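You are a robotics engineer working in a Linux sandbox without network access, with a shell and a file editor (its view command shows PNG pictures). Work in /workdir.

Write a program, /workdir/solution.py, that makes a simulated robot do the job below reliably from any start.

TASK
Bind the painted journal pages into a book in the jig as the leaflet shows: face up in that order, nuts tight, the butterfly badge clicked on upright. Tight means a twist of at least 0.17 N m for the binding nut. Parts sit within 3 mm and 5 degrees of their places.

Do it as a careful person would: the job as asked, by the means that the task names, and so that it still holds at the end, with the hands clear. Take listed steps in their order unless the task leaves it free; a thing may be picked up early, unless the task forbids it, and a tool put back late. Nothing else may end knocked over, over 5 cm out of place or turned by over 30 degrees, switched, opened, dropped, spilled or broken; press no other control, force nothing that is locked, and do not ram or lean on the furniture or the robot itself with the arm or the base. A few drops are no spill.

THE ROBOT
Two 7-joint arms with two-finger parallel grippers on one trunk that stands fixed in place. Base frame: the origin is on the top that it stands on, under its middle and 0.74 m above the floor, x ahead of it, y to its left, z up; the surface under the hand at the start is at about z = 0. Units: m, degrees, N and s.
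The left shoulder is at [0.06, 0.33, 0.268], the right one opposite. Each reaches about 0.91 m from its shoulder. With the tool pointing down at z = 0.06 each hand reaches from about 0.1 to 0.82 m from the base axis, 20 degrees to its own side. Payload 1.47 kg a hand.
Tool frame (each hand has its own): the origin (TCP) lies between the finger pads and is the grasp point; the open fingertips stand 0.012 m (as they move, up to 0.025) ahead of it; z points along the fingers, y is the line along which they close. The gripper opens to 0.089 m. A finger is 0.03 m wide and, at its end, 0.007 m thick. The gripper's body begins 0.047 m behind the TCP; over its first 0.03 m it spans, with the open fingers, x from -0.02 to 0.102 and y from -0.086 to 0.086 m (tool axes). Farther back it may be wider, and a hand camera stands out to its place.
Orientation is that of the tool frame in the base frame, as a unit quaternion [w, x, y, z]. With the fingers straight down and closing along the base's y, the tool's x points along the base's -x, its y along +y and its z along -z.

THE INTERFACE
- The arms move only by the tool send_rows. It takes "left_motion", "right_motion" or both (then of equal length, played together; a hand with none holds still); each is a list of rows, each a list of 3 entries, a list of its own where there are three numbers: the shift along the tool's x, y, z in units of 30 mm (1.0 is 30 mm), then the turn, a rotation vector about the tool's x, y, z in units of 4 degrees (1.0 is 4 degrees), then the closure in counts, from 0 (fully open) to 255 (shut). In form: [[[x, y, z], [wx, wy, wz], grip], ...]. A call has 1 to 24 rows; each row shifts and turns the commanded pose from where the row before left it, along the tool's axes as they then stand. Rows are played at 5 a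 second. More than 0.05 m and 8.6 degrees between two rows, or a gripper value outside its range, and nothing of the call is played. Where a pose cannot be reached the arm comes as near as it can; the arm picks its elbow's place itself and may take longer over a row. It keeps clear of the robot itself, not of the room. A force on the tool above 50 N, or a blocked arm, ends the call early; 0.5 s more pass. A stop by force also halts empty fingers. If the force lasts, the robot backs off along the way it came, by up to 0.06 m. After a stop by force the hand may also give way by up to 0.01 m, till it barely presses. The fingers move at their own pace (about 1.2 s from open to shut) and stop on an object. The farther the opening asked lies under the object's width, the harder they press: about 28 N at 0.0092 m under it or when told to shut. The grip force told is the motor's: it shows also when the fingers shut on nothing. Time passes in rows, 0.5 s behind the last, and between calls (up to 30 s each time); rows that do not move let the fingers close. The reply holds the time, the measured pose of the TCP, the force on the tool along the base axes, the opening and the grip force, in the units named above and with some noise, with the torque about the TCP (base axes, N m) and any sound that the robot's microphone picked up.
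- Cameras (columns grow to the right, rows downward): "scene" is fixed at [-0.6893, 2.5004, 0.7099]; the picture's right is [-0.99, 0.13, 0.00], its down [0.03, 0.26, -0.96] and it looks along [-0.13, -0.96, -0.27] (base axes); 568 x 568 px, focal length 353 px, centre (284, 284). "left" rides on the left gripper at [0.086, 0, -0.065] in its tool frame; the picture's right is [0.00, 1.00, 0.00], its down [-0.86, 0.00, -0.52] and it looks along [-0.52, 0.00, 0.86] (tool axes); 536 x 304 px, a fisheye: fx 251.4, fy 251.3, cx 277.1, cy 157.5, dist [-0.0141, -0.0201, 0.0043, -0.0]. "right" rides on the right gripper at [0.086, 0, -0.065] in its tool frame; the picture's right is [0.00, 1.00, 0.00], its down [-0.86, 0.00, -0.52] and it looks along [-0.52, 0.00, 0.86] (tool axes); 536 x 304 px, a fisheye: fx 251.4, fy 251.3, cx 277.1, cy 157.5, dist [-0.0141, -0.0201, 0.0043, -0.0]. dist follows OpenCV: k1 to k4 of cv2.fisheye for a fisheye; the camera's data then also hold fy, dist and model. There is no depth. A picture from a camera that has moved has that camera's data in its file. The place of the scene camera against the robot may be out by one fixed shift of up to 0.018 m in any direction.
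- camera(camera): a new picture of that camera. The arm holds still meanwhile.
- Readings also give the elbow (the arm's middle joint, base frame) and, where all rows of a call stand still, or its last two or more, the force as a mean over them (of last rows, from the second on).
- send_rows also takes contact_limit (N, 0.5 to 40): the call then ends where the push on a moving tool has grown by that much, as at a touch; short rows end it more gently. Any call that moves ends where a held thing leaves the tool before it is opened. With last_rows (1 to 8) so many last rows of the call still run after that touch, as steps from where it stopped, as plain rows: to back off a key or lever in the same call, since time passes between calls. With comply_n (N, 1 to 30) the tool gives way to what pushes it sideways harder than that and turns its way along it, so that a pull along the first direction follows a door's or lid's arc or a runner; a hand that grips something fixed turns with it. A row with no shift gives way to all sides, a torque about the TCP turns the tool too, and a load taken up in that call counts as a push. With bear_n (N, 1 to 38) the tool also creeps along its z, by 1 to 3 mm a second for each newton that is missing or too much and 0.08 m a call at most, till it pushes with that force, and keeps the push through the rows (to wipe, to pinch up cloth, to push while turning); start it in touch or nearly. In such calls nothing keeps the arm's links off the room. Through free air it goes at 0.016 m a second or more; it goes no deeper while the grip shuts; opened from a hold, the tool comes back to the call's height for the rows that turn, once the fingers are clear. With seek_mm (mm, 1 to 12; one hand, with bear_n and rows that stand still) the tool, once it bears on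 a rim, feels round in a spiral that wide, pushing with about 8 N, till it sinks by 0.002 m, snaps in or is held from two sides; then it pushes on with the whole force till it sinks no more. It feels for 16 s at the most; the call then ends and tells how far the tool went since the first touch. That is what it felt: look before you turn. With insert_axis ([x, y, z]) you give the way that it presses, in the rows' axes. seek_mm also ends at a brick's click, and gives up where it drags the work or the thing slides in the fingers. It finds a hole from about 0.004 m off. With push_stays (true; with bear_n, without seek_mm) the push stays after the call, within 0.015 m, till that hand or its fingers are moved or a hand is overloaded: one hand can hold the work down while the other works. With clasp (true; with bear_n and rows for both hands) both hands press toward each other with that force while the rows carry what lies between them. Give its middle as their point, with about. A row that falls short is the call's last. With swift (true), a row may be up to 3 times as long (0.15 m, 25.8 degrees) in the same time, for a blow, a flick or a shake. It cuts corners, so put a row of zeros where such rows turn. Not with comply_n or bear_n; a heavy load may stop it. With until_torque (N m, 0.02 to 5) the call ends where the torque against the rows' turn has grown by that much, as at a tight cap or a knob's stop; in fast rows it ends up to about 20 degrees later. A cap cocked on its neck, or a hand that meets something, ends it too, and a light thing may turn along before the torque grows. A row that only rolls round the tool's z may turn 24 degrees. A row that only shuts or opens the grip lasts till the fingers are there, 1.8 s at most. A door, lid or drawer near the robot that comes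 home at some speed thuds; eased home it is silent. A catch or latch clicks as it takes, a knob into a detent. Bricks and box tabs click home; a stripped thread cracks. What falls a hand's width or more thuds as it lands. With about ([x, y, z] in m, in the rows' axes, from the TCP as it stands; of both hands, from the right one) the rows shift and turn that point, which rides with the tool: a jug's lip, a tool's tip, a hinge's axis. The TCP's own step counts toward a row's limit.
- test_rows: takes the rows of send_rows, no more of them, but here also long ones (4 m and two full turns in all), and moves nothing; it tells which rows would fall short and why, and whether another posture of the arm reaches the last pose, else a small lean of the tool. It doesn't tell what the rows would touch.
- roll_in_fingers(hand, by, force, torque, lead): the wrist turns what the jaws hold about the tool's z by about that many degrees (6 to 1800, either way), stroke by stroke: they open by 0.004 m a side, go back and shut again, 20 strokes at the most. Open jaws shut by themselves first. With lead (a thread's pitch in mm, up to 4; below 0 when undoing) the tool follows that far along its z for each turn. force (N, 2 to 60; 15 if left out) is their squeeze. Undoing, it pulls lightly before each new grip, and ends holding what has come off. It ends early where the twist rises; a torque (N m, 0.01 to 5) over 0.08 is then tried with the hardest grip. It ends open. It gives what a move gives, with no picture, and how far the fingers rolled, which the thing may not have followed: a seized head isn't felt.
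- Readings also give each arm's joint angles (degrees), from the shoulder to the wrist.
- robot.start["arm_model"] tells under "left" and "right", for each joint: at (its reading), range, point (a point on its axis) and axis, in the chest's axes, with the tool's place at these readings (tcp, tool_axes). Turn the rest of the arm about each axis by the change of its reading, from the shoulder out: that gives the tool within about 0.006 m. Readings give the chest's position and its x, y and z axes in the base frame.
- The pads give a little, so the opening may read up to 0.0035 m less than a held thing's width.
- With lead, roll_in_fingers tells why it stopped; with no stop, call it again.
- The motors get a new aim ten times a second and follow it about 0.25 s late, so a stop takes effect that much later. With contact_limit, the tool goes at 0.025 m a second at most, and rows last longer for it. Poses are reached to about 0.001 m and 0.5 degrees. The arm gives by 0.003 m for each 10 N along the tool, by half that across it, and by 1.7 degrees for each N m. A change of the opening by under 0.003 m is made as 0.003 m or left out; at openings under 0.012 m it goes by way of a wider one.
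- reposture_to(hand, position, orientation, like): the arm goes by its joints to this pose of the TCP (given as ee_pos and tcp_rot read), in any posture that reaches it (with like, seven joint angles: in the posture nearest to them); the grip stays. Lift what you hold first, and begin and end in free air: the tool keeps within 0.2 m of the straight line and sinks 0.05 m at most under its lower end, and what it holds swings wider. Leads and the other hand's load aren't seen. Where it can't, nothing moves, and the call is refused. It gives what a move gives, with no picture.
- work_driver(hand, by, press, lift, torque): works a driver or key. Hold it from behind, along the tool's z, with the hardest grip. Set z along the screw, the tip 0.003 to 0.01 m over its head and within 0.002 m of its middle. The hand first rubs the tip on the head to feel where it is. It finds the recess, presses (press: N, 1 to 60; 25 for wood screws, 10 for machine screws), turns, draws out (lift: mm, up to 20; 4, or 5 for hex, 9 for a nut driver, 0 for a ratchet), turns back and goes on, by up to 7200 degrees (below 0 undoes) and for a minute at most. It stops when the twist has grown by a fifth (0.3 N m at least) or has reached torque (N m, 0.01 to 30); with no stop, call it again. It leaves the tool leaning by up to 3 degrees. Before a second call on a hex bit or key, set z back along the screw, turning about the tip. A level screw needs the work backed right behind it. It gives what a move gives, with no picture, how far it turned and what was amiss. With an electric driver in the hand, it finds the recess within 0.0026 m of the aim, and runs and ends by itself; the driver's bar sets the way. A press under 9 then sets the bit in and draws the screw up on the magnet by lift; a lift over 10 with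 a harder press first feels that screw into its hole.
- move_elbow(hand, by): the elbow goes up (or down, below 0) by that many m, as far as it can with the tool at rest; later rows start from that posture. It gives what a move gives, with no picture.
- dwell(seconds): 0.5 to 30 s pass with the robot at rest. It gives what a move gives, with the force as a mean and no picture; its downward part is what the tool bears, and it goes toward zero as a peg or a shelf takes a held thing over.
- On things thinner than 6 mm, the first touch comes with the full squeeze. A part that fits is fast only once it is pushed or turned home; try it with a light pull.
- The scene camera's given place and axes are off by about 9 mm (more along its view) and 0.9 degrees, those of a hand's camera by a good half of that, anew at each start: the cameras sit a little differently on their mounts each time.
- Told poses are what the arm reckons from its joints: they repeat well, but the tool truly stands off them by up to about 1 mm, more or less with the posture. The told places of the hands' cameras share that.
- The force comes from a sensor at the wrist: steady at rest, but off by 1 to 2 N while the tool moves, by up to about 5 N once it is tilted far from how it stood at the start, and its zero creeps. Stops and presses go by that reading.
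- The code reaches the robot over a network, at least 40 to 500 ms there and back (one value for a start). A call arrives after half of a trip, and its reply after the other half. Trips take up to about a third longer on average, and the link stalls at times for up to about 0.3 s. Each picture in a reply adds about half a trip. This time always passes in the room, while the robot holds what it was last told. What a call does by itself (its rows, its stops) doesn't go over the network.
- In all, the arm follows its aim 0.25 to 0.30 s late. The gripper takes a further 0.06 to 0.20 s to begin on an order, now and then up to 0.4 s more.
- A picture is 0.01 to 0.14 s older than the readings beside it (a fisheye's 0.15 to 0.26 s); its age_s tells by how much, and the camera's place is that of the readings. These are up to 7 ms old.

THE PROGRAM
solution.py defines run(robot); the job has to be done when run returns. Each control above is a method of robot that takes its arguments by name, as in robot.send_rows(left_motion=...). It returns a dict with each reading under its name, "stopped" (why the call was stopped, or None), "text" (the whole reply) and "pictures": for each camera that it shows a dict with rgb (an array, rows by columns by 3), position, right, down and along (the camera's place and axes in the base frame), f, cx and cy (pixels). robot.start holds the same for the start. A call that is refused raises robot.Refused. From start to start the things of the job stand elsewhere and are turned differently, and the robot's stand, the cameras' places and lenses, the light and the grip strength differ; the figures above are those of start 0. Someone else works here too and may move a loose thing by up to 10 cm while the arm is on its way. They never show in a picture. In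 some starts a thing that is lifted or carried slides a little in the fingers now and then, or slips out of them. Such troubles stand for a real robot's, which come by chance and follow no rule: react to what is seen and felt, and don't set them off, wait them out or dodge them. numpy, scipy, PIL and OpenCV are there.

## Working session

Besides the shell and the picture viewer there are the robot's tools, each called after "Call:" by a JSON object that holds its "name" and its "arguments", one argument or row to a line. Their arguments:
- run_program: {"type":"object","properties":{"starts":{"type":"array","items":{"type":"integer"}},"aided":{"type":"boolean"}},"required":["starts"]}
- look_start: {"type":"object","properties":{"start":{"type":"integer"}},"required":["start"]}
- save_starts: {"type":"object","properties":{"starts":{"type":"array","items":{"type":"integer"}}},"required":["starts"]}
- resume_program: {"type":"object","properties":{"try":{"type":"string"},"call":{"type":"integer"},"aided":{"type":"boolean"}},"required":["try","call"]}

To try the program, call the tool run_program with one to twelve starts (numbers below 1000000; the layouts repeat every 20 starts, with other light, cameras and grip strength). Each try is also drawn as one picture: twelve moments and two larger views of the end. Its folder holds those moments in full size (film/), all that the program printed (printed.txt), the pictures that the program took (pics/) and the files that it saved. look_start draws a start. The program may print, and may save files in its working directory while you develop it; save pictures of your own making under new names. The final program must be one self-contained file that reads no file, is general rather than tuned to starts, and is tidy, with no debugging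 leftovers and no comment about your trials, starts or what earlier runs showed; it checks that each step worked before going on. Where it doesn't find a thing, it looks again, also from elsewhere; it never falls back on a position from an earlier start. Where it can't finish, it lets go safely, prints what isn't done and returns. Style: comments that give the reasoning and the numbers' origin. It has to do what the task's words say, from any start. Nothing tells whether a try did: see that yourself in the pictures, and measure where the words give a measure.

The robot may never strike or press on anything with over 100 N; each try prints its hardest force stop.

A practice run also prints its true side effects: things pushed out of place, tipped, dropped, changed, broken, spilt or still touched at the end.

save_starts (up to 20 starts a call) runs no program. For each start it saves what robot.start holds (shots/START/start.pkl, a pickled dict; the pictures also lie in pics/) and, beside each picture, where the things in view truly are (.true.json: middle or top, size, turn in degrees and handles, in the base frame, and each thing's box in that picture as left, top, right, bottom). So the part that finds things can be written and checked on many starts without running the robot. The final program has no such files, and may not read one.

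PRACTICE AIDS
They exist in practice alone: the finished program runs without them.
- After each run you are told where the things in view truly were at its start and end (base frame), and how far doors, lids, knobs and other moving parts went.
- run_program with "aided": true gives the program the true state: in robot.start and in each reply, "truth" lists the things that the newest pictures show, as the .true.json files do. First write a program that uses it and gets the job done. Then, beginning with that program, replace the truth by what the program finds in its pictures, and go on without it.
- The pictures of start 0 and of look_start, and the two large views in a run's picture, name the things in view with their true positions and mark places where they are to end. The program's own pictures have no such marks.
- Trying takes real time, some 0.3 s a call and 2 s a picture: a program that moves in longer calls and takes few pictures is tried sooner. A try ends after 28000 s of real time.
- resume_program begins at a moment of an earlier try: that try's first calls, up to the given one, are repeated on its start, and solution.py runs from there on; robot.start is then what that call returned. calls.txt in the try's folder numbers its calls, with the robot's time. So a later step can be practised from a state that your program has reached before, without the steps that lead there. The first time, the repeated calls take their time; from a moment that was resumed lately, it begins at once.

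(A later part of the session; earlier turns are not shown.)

```bash
cd /workdir && ls && wc -l src/*.py && cat build.sh && cat src/a_geom.py src/b_arm.py
```

```text
__pycache__
build.sh
cal.pkl
cam0.py
dev_drop.py
dev_survey.py
dev_tail.py
e1.py
e2.py
ed.py
exp.py
k2.py
k3.py
kin0.py
last.sh
lg.sh
lib0.py
m1.py
mos.py
o0.txt
o1.txt
o2.txt
p1.py
p2.py
p3.py
p4.py
p5.py
p6.py
p7.py
p8.py
p9.py
pdev.py
pics
pl.sh
pr.sh
r1.py
r10.py
r11.py
r12.py
r2.py
r3.py
r4.py
r5.py
r6.py
r7.py
r8.py
r9.py
rdev.py
runs
shots
show.py
solution.py
src
src_bak_ctx5
src_bak_ctx6
start0
t1.py
t2.py
t3.py
tab.py
tab2.py
tab3.py
v1.py
v2.py
v3.py
v4.py
v5.py
v6.py
v7.py
v8.py
v9.py
vdev.py
view
   281 src/a_geom.py
   265 src/b_arm.py
   245 src/c_view.py
   268 src/d_parts.py
   247 src/e_bench.py
   659 src/f_job.py
  1965 total
cd /workdir; if [ "$1" = dev ]; then cat src/*.py dev_tail.py $2 > solution.py; else cat src/*.py > solution.py; fi; python3 -m py_compile solution.py && wc -l solution.py
from dataclasses import dataclass, field
from functools import partial
from itertools import product
from typing import NamedTuple

import cv2
import numpy as np
from scipy.spatial.transform import Rotation

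# ---------------------------------------------------------------------------------------------
# The parts (m). Sizes and heights were read off the parts; every place is found in pictures.
# ---------------------------------------------------------------------------------------------
BOARD_TOP = 0.009             # the binding board lies on the table, whose top is z = 0
BOARD_HALF = np.array([0.155, 0.415])
JIG_ON_BOARD = np.array([-0.045, 0.0])
JIG_HALF, FENCE_TOP = 0.076, 0.035
REST_TOP = 0.029              # top of the jig and of the blocks that the sheets lie on
REST_HALF = 0.029             # half the side of such a block
HOLE_ALONG = 0.036            # holes and posts: either side of a sheet's middle, along the spine
HOLE_ACROSS = 0.0525          # ... and this far from the middle toward the spine
HOLE_RADIUS = 0.0035
POST_RADIUS, POST_TOP = 0.0025, 0.060
STRIP_HALF = np.array([0.0625, 0.010])
STRIP_THICK = 0.005
STRIP_REST_TOP = 0.019        # the strip lies on two small blocks, one under each end
NUT_RADIUS, NUT_HEIGHT = 0.012, 0.011
THREAD_PITCH, THREAD_TRAVEL = 0.001, 0.006   # from where the thread takes down to the strip
BADGE_RADIUS, BADGE_HEIGHT = 0.021, 0.011
BADGE_FACE = 0.020            # radius of its light face; the wooden rim blends into the board
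WOOD = np.array([1.12, 1, 0.81])   # the board's red, green and blue, where grey things look grey
STUD = np.array([0.015, -0.010])   # the badge's stud, from the front cover's middle

# Half side and thickness of the sheets, in the leaflet's order from the bottom up.
SHEETS = {"back cover": (0.0655, 0.003), "red page": (0.0625, 0.0025),
          "yellow page": (0.0625, 0.0025), "teal page": (0.0625, 0.0025),
          "white page": (0.0625, 0.0025), "front cover": (0.0655, 0.003)}
STRIP, NUT, BADGE = "spine strip", "nut", "badge"
# Width between the fingers and height of the parts that are taken from above.
SMALL_PARTS = {STRIP: (2 * STRIP_HALF[1], STRIP_THICK), NUT: (2 * NUT_RADIUS, NUT_HEIGHT),
               BADGE: (2 * BADGE_RADIUS, BADGE_HEIGHT)}

X, Y, Z = np.eye(3)
DOWN = np.diag([-1.0, 1.0, -1.0])   # fingers down, closing along y, camera on the robot's side
FULL_OPENING = 0.089
CAMERA_ON_TOOL = np.array([0.086, 0.0, -0.065])


class Trouble(Exception):
    """A step did not work out; the text says which."""


# ---------------------------------------------------------------------------------------------
# Geometry
# ---------------------------------------------------------------------------------------------
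def turn(axis, degrees):
    return Rotation.from_rotvec(np.radians(degrees) * np.asarray(axis, float)).as_matrix()


def rotation_vector(R):
    return Rotation.from_matrix(R).as_rotvec()


def heading(v):
    return np.degrees(np.arctan2(v[1], v[0]))


def wrap(degrees, period=360):
    return (degrees + period / 2) % period - period / 2


def at_height(p, z):
    return np.array([p[0], p[1], z])


class Pose(NamedTuple):
    """A pose of the tool and the opening asked of its fingers."""
    p: np.ndarray
    R: np.ndarray
    opening: float = 0.0

    def shifted(self, by):
        return self._replace(p=self.p + by)

    def raised_to(self, z):
        return self._replace(p=at_height(self.p, z))

    def opened(self, opening):
        return self._replace(opening=opening)

    def turned(self, R, about):
        return Pose(about + R @ (self.p - about), R @ self.R, self.opening)

    def toward(self, goal, count):
        """Equal steps along the straight line to goal, the last one being goal."""
        swing = rotation_vector(self.R.T @ goal.R)
        return [Pose(self.p + (goal.p - self.p) * s,
                     self.R @ Rotation.from_rotvec(swing * s).as_matrix(), goal.opening)
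                for s in np.arange(1, count + 1) / count]

    def steps_to(self, goal, shift, degrees):
        swing = np.degrees(np.linalg.norm(rotation_vector(self.R.T @ goal.R)))
        return int(max(1, np.ceil(np.linalg.norm(goal.p - self.p) / shift), np.ceil(swing / degrees)))


class Frame(NamedTuple):
    """A place and axes; for a part, the middle of its top face, with y toward the spine."""
    p: np.ndarray
    R: np.ndarray

    def point(self, local):
        local = np.asarray(local, float)
        return self.p + local @ self.R[:, :local.shape[-1]].T

    def local(self, point):
        return (point - self.p) @ self.R

    def moved(self, by):
        """Shifted (m) and turned (rad) by six numbers, along its own axes."""
        return Frame(self.point(by[:3]), self.R @ Rotation.from_rotvec(by[3:]).as_matrix())

    def in_hand(self, tool):
        """This frame in the tool's axes: how the part is gripped."""
        return Frame((self.p - tool.p) @ tool.R, tool.R.T @ self.R)

    def carried_by(self, tool):
        """For a grip: where the part is with the tool at that pose."""
        return Frame(tool.p + tool.R @ self.p, tool.R @ self.R)

    def tool_for(self, part):
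        """For a grip: the pose of the tool that puts the part there."""
        R = part.R @ self.R.T
        return Pose(part.p - R @ self.p, R)

    @property
    def yaw(self):
        return heading(self.R[:, 0])


def level(p, z, yaw=0.0):
    return Frame(at_height(p, z), turn(Z, yaw))


@dataclass
class Solid:
    """A box whose upright edges are rounded by radius; with no width, it is a cylinder."""
    centre: np.ndarray
    half: tuple
    R: np.ndarray = field(default_factory=lambda: np.eye(3))
    radius: float = 0.0

    def distance(self, points):
        d = np.abs((points - self.centre) @ self.R) - self.half
        side = self.outside(d[..., 0], d[..., 1]) - self.radius
        return self.outside(side, d[..., 2])

    @staticmethod
    def outside(a, b):
        return np.hypot(np.maximum(a, 0), np.maximum(b, 0)) + np.minimum(np.maximum(a, b), 0)


def upright(centre, half, low, high, R=np.eye(3), radius=0.0):
    return Solid(at_height(centre, (low + high) / 2), (*half, (high - low) / 2), R, radius)


def clearance(points, radii, solids):
    """Least gap between balls (points[..., n, 3], radii[n]) and the solids; below 0 they meet."""
    gap = np.full(points.shape[:-2], 1.0)
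    for solid in solids:
        gap = np.minimum(gap, (solid.distance(points) - radii).min(-1))
    return gap


def tip_reach(opening):
    """How far the fingertips stand ahead of the TCP: they swing on links of 55 mm."""
    return np.sqrt(0.055 ** 2 - (opening / 2 - 0.009) ** 2) - 0.0299


def finger_points(opening):
    """Points on the left and right finger, shape (2, n, 3), in the tool frame.

    The pairs are (distance behind the tip, thickness there): a thin tip, a thicker shank, and the
    linkage that bulges out toward the knuckle.
    """
    profile = [(0, 0.0065), (0.006, 0.0065), (0.012, 0.0125), (0.022, 0.0125), (0.034, 0.0125),
               (0.048, 0.031), (0.063, 0.051)]
    one = np.array([[x, min(opening / 2 + y, 0.086), tip_reach(opening) - back]
                    for back, thick in profile for y in (0, thick)
                    for x in (-0.015, -0.005, 0.005, 0.015)])
    return np.array([one, one * [1, -1, 1]])


# Balls (x, y, z, radius) that cover the gripper's body, its side block and the camera.
HAND_BALLS = np.array([[0, 0.025, -0.075, 0.028], [0, -0.025, -0.075, 0.028],
                       [0, 0.014, -0.110, 0.037], [0, -0.014, -0.110, 0.037],
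                       [-0.032, 0, -0.100, 0.025], [0.055, 0, -0.085, 0.020],
                       [0.088, 0, -0.067, 0.022]])


def hand_clearance(poses, solids):
    """Least gap between the hand and the solids at each of the poses."""
    balls = {w: np.vstack([np.pad(finger_points(w).reshape(-1, 3), ((0, 0), (0, 1))), HAND_BALLS])
             for w in {pose.opening for pose in poses}}
    points = np.array([pose.p + balls[pose.opening][:, :3] @ pose.R.T for pose in poses])
    return clearance(points, balls[poses[0].opening][:, 3], solids)


class Chain:
    """Kinematics of one arm, for many postures (rows of joint angles in degrees) at once."""

    def __init__(self, start, hand):
        model = start["arm_model"][hand]
        chest, origin = np.array(start["chest axes"]), np.array(start["chest position"])
        self.home = np.array(model["at"], float)
        self.limits = np.array(model["range"], float).T
        self.points = origin + np.array(model["point"]) @ chest
        self.axes = np.array(model["axis"]) @ chest
        self.axes /= np.linalg.norm(self.axes, axis=1, keepdims=True)
        self.tcp = origin + np.array(model["tcp"]) @ chest
        self.tool = Rotation.from_matrix((np.array(model["tool_axes"]) @ chest).T).as_matrix()
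        self.shoulder = self.points[0]

    def forward(self, q):
        """TCP, tool axes, and a point on each joint's axis with that axis."""
        R, shift = np.tile(np.eye(3), (len(q), 1, 1)), np.zeros((len(q), 3))
        points, axes = [], []
        for point, axis, angle in zip(self.points, self.axes, np.radians(q - self.home).T):
            points.append(R @ point + shift)
            axes.append(R @ axis)
            R = R @ Rotation.from_rotvec(angle[:, None] * axis).as_matrix()
            shift = points[-1] - R @ point
        return R @ self.tcp + shift, R @ self.tool, np.stack(points, 1), np.stack(axes, 1)

    def solve(self, q, p, R, rounds):
        """Postures near q that reach the poses (damped least squares), and what error is left."""
        for _ in range(rounds):
            tcp, tool, points, axes = self.forward(q)
            error = np.hstack([p - tcp, 0.2 * rotation_vector(R @ tool.transpose(0, 2, 1))])
            J = np.concatenate([np.cross(axes, tcp[:, None] - points), 0.2 * axes], 2)
            damped = J.transpose(0, 2, 1) @ J + 1e-4 * np.eye(6)
            step = np.degrees(J @ np.linalg.solve(damped, error[..., None]))[..., 0]
            q = q + step * np.minimum(1, 25 / (np.abs(step).max(1, keepdims=True) + 1e-9))
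        return q, np.linalg.norm(error, axis=1)

    def seeds(self, pose, awkward):
        """First guesses, by the swing of the elbow and the bend and roll of the wrist.

        As a rule the elbow is up. Close to its own column the arm has to fold it sideways, and may flip the wrist.
        """
        way = np.sign(self.axes[0, 2]) * heading(pose.p - 0.2 * pose.R[:, 2] - self.shoulder)
        kinds = list(product((-40, 0, 40), ((-70, 55), (0, 55), (70, 55))))
        if awkward:
            kinds += product((-130, -80, 80, 130), ((-150, -45), (0, 55), (150, -45)))
        return np.array([[way + swing, 10, -swing, 120, *wrist, roll] for swing, wrist in kinds for roll in (-90, 90)], float)

    def margin(self, q):
        """Degrees left to the nearest joint limit. The elbow counts as stretched at 35 degrees; at 175
        the forearm meets the shoulder, and there each degree is a long way for the hand."""
        ends = np.minimum(q - self.limits[0], self.limits[1] - q)[..., [0, 1, 2, 4, 5, 6]]
        return np.minimum.reduce([ends.min(-1), q[..., 3] - 35, 2 * (175 - q[..., 3])])

    def balls(self, q):
        """Balls that cover the arm from the shoulder out: points and radii; see the slices below."""
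        tcp, tool, joints, axes = self.forward(q)
        shoulder, top, elbow, wrist, flange = (joints[:, i] for i in (1, 2, 3, 4, 6))
        bulge = shoulder + 0.065 * self.axes[0, 2] * axes[:, 1]   # the motor housing, on the inner side
        bend = wrist + axes[:, 4] * np.sum((elbow - wrist) * axes[:, 4], 1, keepdims=True)
        balls = [(bulge, 0.055), (bulge + 0.3 * (top - shoulder), 0.055), (elbow, 0.06)]
        balls += [(shoulder + (top - shoulder) * s, 0.055) for s in (0, 0.33, 0.66, 1)]
        balls += [(bend + (wrist - bend) * s, 0.05) for s in (0, 0.2, 0.4, 0.6, 0.8, 1)]
        balls += [(flange - back * tool[:, :, 2], 0.043) for back in (0.1, 0.05, 0)]
        balls += [(tcp + tool @ ball[:3], ball[3]) for ball in HAND_BALLS]
        balls += [(tcp + tool @ [0, y, -0.02], 0.025) for y in (-0.03, 0.03)]
        return np.stack([point for point, _ in balls], 1), np.array([radius for _, radius in balls])


BULGE, FROM_WRIST, LINKS = slice(0, 2), slice(11, None), slice(0, 16)


# The camera mast between the arms: its foot, the bracket above that, and the pole.
MAST = [upright((0, 0), (0, 0), 0, 0.09, radius=0.046), upright((0, 0), (0.055, 0.025), 0.08, 0.11),
        upright((-0.025, 0), (0.01, 0), 0.1, 0.8, radius=0.02)]


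# ---------------------------------------------------------------------------------------------
# Moving an arm
# ---------------------------------------------------------------------------------------------
# In a swing by the joints the robot picks the way, and the tool may sink 5 cm under its lower end.
# So swings go only between high stations, and the hand comes down from there in a straight line.
SWING_HEIGHT = 0.20


def station(pose):
    return pose.raised_to(max(pose.p[2], SWING_HEIGHT))


class Arm:
    """One arm: plans postures that keep clear of things, and plays poses as rows."""

    def __init__(self, robot, hand, readings, solids):
        self.robot, self.hand, self.readings, self.solids = robot, hand, readings, solids
        self.chain = Chain(robot.start, hand)
        self.column = [upright(self.chain.shoulder, (0, 0), 0, 0.3, radius=0.052),
                       upright(self.chain.shoulder, (0, 0), 0, 0.015, radius=0.065)]
        self.other = None
        self.posture = None   # at the last station
        self.lens = Lens()
        self.aim = self.measured().opened(FULL_OPENING)   # rows are steps from the commanded pose

    def read(self, name):
        return self.readings[f"{self.hand}_{name}"]

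    def joints(self):
        return np.array(self.read("joint angles"), float)

    def measured(self):
        w, x, y, z = self.read("tcp_rot")
        return Pose(np.array(self.read("ee_pos")), Rotation.from_quat([x, y, z, w]).as_matrix(),
                    self.read("grip_width"))

    def call(self, control, **arguments):
        reply = getattr(self.robot, control)(**arguments)
        self.readings.update(reply)
        self.readings["clicked"] |= "snap" in str(reply.get("heard"))
        return reply

    def resync(self):
        self.aim = self.measured().opened(self.aim.opening)

    def rows(self, poses):
        rows, last = [], self.aim
        for pose in poses:
            closure = int(round(255 * (1 - np.clip(pose.opening / FULL_OPENING, 0, 1))))
            rows.append([(last.R.T @ (pose.p - last.p) / 0.03).tolist(),
                         (np.degrees(rotation_vector(last.R.T @ pose.R)) / 4).tolist(), closure])
            last = pose
        return {f"{self.hand}_motion": rows}

    def play(self, poses, **options):
        """One row for each pose. Returns whether the tool got to the last one."""
        for first in range(0, len(poses), 24):
            part = poses[first:first + 24]
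            reply = self.call("send_rows", **self.rows(part), **options)
            self.aim = part[-1]
            if not self.arrived(reply):
                return False
        return True

    def arrived(self, reply):
        if reply["stopped"] or np.linalg.norm(self.measured().p - self.aim.p) > 0.004:
            self.resync()
            return False
        return True

    def line(self, goals, step):
        poses, last = [], self.aim
        for goal in goals:
            poses += last.toward(goal, last.steps_to(goal, step, 8))
            last = goal
        return poses

    def move(self, *goals, step=0.03):
        """Go through the goals on straight lines, by rows of the given length."""
        if not self.play(self.line(goals, step)):
            raise Trouble(f"the {self.hand} hand did not get where it was sent: {self.readings['stopped']}")

    def feel(self, goal, step=0.003):
        """Go toward goal but stop at a touch; returns whether it got there.

        The limit is over twice the 2 N that the sensor is off by in motion.
        """
        return self.play(self.line([goal], step), contact_limit=5)

    def settle(self, goal):
        """Go to goal as nearly as the joints allow: they move in steps of about a millimetre."""
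        self.move(goal, step=0.01)
        for _ in range(3):
            miss = goal.p - self.measured().p
            if np.linalg.norm(miss[:2]) < 0.0004:
                break
            self.play([self.aim.shifted(0.7 * miss)])

    def bear(self, force, rows=3, **options):
        """Creep along the fingers, for so many rows or the time of a search, till they push with that force."""
        self.play([self.aim] * rows, bear_n=force, **options)
        self.resync()

    def rise(self, by):
        """Go straight up. Under a push the arm gives way, so where it ends is read and not foretold."""
        self.play(self.line([self.aim.shifted(by * Z)], 0.015))
        self.resync()

    def set_opening(self, opening):
        if opening != self.aim.opening or abs(self.read("grip_width") - opening) > 0.003:
            self.play([self.aim.opened(opening)])

    def holds(self, least, most):
        return least < self.read("grip_width") < most

    def picture(self):
        self.call("dwell", seconds=0.5)   # a picture is up to 0.26 s old: be at rest by then
        return View(self.call("camera", camera=self.hand)["pictures"][self.hand], self)

    # Planning
    def room_to_spare(self, q):
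        """Least gap between the arm in each posture and the robot itself or the things around."""
        points, radii = self.chain.balls(q)
        other = self.other.chain.balls(self.other.joints()[None])[0]

        def gap(points, radii, others, other_radii):
            return (np.linalg.norm(points[:, :, None] - others[:, None], axis=-1) - radii[:, None] - other_radii).min((1, 2))

        ends = points[:, FROM_WRIST], radii[FROM_WRIST]
        return np.minimum.reduce([
            gap(points, radii, other, radii), gap(*ends, points[:, BULGE], radii[BULGE]),
            clearance(points, radii, MAST + self.other.column), clearance(*ends, self.column),
            clearance(points[:, LINKS], radii[LINKS], self.solids())]) - 0.012   # the robot keeps about that much

    def postures(self, paths, awkward):
        """For paths of equally many poses: (quality, index of the path, posture at its station).

        Rows move the joints about as little as they can, so following a path that way from a
        posture shows what it comes near. Quality is 1 with 20 degrees and 30 mm to spare all the
        way, and 0 at a limit; the best come first.
        """
        if not paths:
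            return []
        paths = [[station(path[0]), *path] for path in paths]
        q = np.vstack([np.vstack([self.joints(), self.chain.seeds(path[0], awkward)]) for path in paths])
        index = np.repeat(np.arange(len(paths)), len(q) // len(paths))

        def reach(q, poses, rounds):
            return self.chain.solve(q, np.array([pose.p for pose in poses])[index],
                                    np.array([pose.R for pose in poses])[index], rounds)

        def rate(q, error):
            spare = np.minimum(self.chain.margin(q) / 20, self.room_to_spare(q) / 0.03)
            return np.where(error < 0.002, np.minimum(spare, 1), -1)

        first, error = reach(q, [path[0] for path in paths], 30)
        first[:, ::2] = wrap(first[:, ::2])
        quality, q = rate(first, error), first
        for k in range(1, len(paths[0])):
            count = max(path[k - 1].steps_to(path[k], 0.05, 15) for path in paths)
            for poses in zip(*[path[k - 1].toward(path[k], count) for path in paths]):
                alive = quality > 0
                if not alive.any():
                    return []
                index, first = index[alive], first[alive]
                q, error = reach(q[alive], poses, 4)
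                quality = np.minimum(quality[alive], rate(q, error))
        effort = np.abs(first - self.joints()).sum(1) / 3000 + np.abs(first[:, 2]) / 1000
        order = [i for i in np.argsort(effort - quality) if quality[i] > 0]
        return [(quality[i] - effort[i], index[i], first[i]) for i in order]

    def swing_is_clear(self, q_from, q_to):
        """Whether the arm keeps off the things around while its joints turn evenly between two postures."""
        q = q_from + np.linspace(0, 1, 25)[:, None] * (q_to - q_from)
        points, radii = self.chain.balls(q)
        gap = clearance(points, radii, self.solids())
        return gap.min() > min(0.06, gap[0] - 0.02, gap[-1] - 0.02)

    def swing(self, pose, q):
        x, y, z, w = Rotation.from_matrix(pose.R).as_quat()
        try:
            reply = self.call("reposture_to", hand=self.hand, position=pose.p.tolist(),
                              orientation=[w, x, y, z], like=q.tolist())
        except self.robot.Refused:
            return False
        self.aim = pose.opened(self.aim.opening)
        return self.arrived(reply)

    def can_follow(self, poses):
        return "fall short" not in self.robot.test_rows(**self.rows(poses))["text"]

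    def lift_to(self, z, step=0.05):
        """Rise to height z: straight, or aslant where the arm is too folded or too stretched for that."""
        if self.aim.p[2] > z - 0.005 or self.play(self.line([self.aim.raised_to(z)], step)) or self.readings["stopped"]:
            return
        away = turn(Z, heading(self.aim.p - 0.27 * self.aim.R[:, 2] - self.chain.shoulder)) @ X   # of the wrist
        for slant in (0.4, -0.4, 1, -1, 2):
            goal = self.aim.shifted((z - self.aim.p[2]) * (Z + slant * away))
            if self.can_follow([goal]):
                self.feel(goal, step=0.02)
                return

    def swing_to(self, pose, q):
        """Rise, then swing to a station in posture q: directly if that is clear, else by higher poses closer in."""
        self.lift_to(SWING_HEIGHT)
        now = self.joints()
        high = np.array([[way, -25, 0, 110, 0, 85, (now[6] + q[6]) / 2] for way in (now[0], q[0])])
        here, there = ((Pose(tcp, tool), posture) for tcp, tool, posture in zip(*self.chain.forward(high)[:2], high))
        for stops in ([], [there], [here], [here, there]):
            route = [*stops, (pose, q)]
            postures = [now] + [posture for _, posture in route]
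            if self.aim.p[2] > SWING_HEIGHT - 0.03 and all(map(self.swing_is_clear, postures, postures[1:])):
                if all(self.swing(*stop) for stop in route):
                    return True
        return False

    def travel(self, path, q):
        """Go to the start of a path by way of its station, if the robot agrees that it can follow the path."""
        if not self.swing_to(station(path[0]), q) or not self.can_follow(path):
            return False
        self.posture = q
        return self.play(self.line([path[0].opened(self.aim.opening)], 0.04))

    def begin(self, paths, costs=None, awkward=False):
        """Go to the start of the best path that the arm can follow to its end; returns its index.

        Costs are on the scale of the quality. None comes back if no path will do.
        """
        costs = np.zeros(len(paths)) if costs is None else np.asarray(costs)
        tried = []
        for _, index, q in sorted(self.postures(paths, awkward), key=lambda c: costs[c[1]] - c[0]):
            # What the robot has turned down, it will turn down again with little changed.
            if len(tried) < 10 and all(np.abs(q - old).max() > 15 for old in tried):
                tried.append(q)
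                if self.travel(paths[index], q):
                    return index
        return None

    def park(self):
        """Wait high up on the arm's own side, out of the other one's way."""
        place = at_height(self.chain.shoulder, 0.3) + [0.22, np.sign(self.chain.shoulder[1]) * 0.245, 0]
        if np.linalg.norm(self.measured().p - place) > 0.02:
            if self.begin([[Pose(place, turn(Z, yaw) @ DOWN)] for yaw in range(0, 360, 45)]) is None:
                raise Trouble(f"the {self.hand} arm finds no way to its parking place")

    def look_at(self, target, height, sideways=0.0):
        """A picture from straight above target, or from as near to that as the arm gets; else None.

        The camera is tilted 31 degrees toward the fingers; leaning the hand back by 20 brings what
        lies under the camera from the picture's edge to near its middle.
        """
        paths, costs = [], []
        for yaw, (aside, tilt) in product(range(0, 360, 30), ((0, 20), (0.5, 0), (1.0, -15))):
            R = turn(Z, yaw) @ turn(Y, tilt) @ DOWN
            camera = target + turn(Z, yaw) @ [-aside * height, sideways, height]
            paths.append([Pose(camera - R @ CAMERA_ON_TOOL, R, FULL_OPENING)])
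            costs.append(aside)
        gaps = hand_clearance([path[0] for path in paths], self.solids())
        free = np.flatnonzero(gaps > 0.015)
        if self.begin([paths[i] for i in free], np.array(costs)[free]) is None:
            return None
        self.set_opening(FULL_OPENING)
        return self.picture()
```

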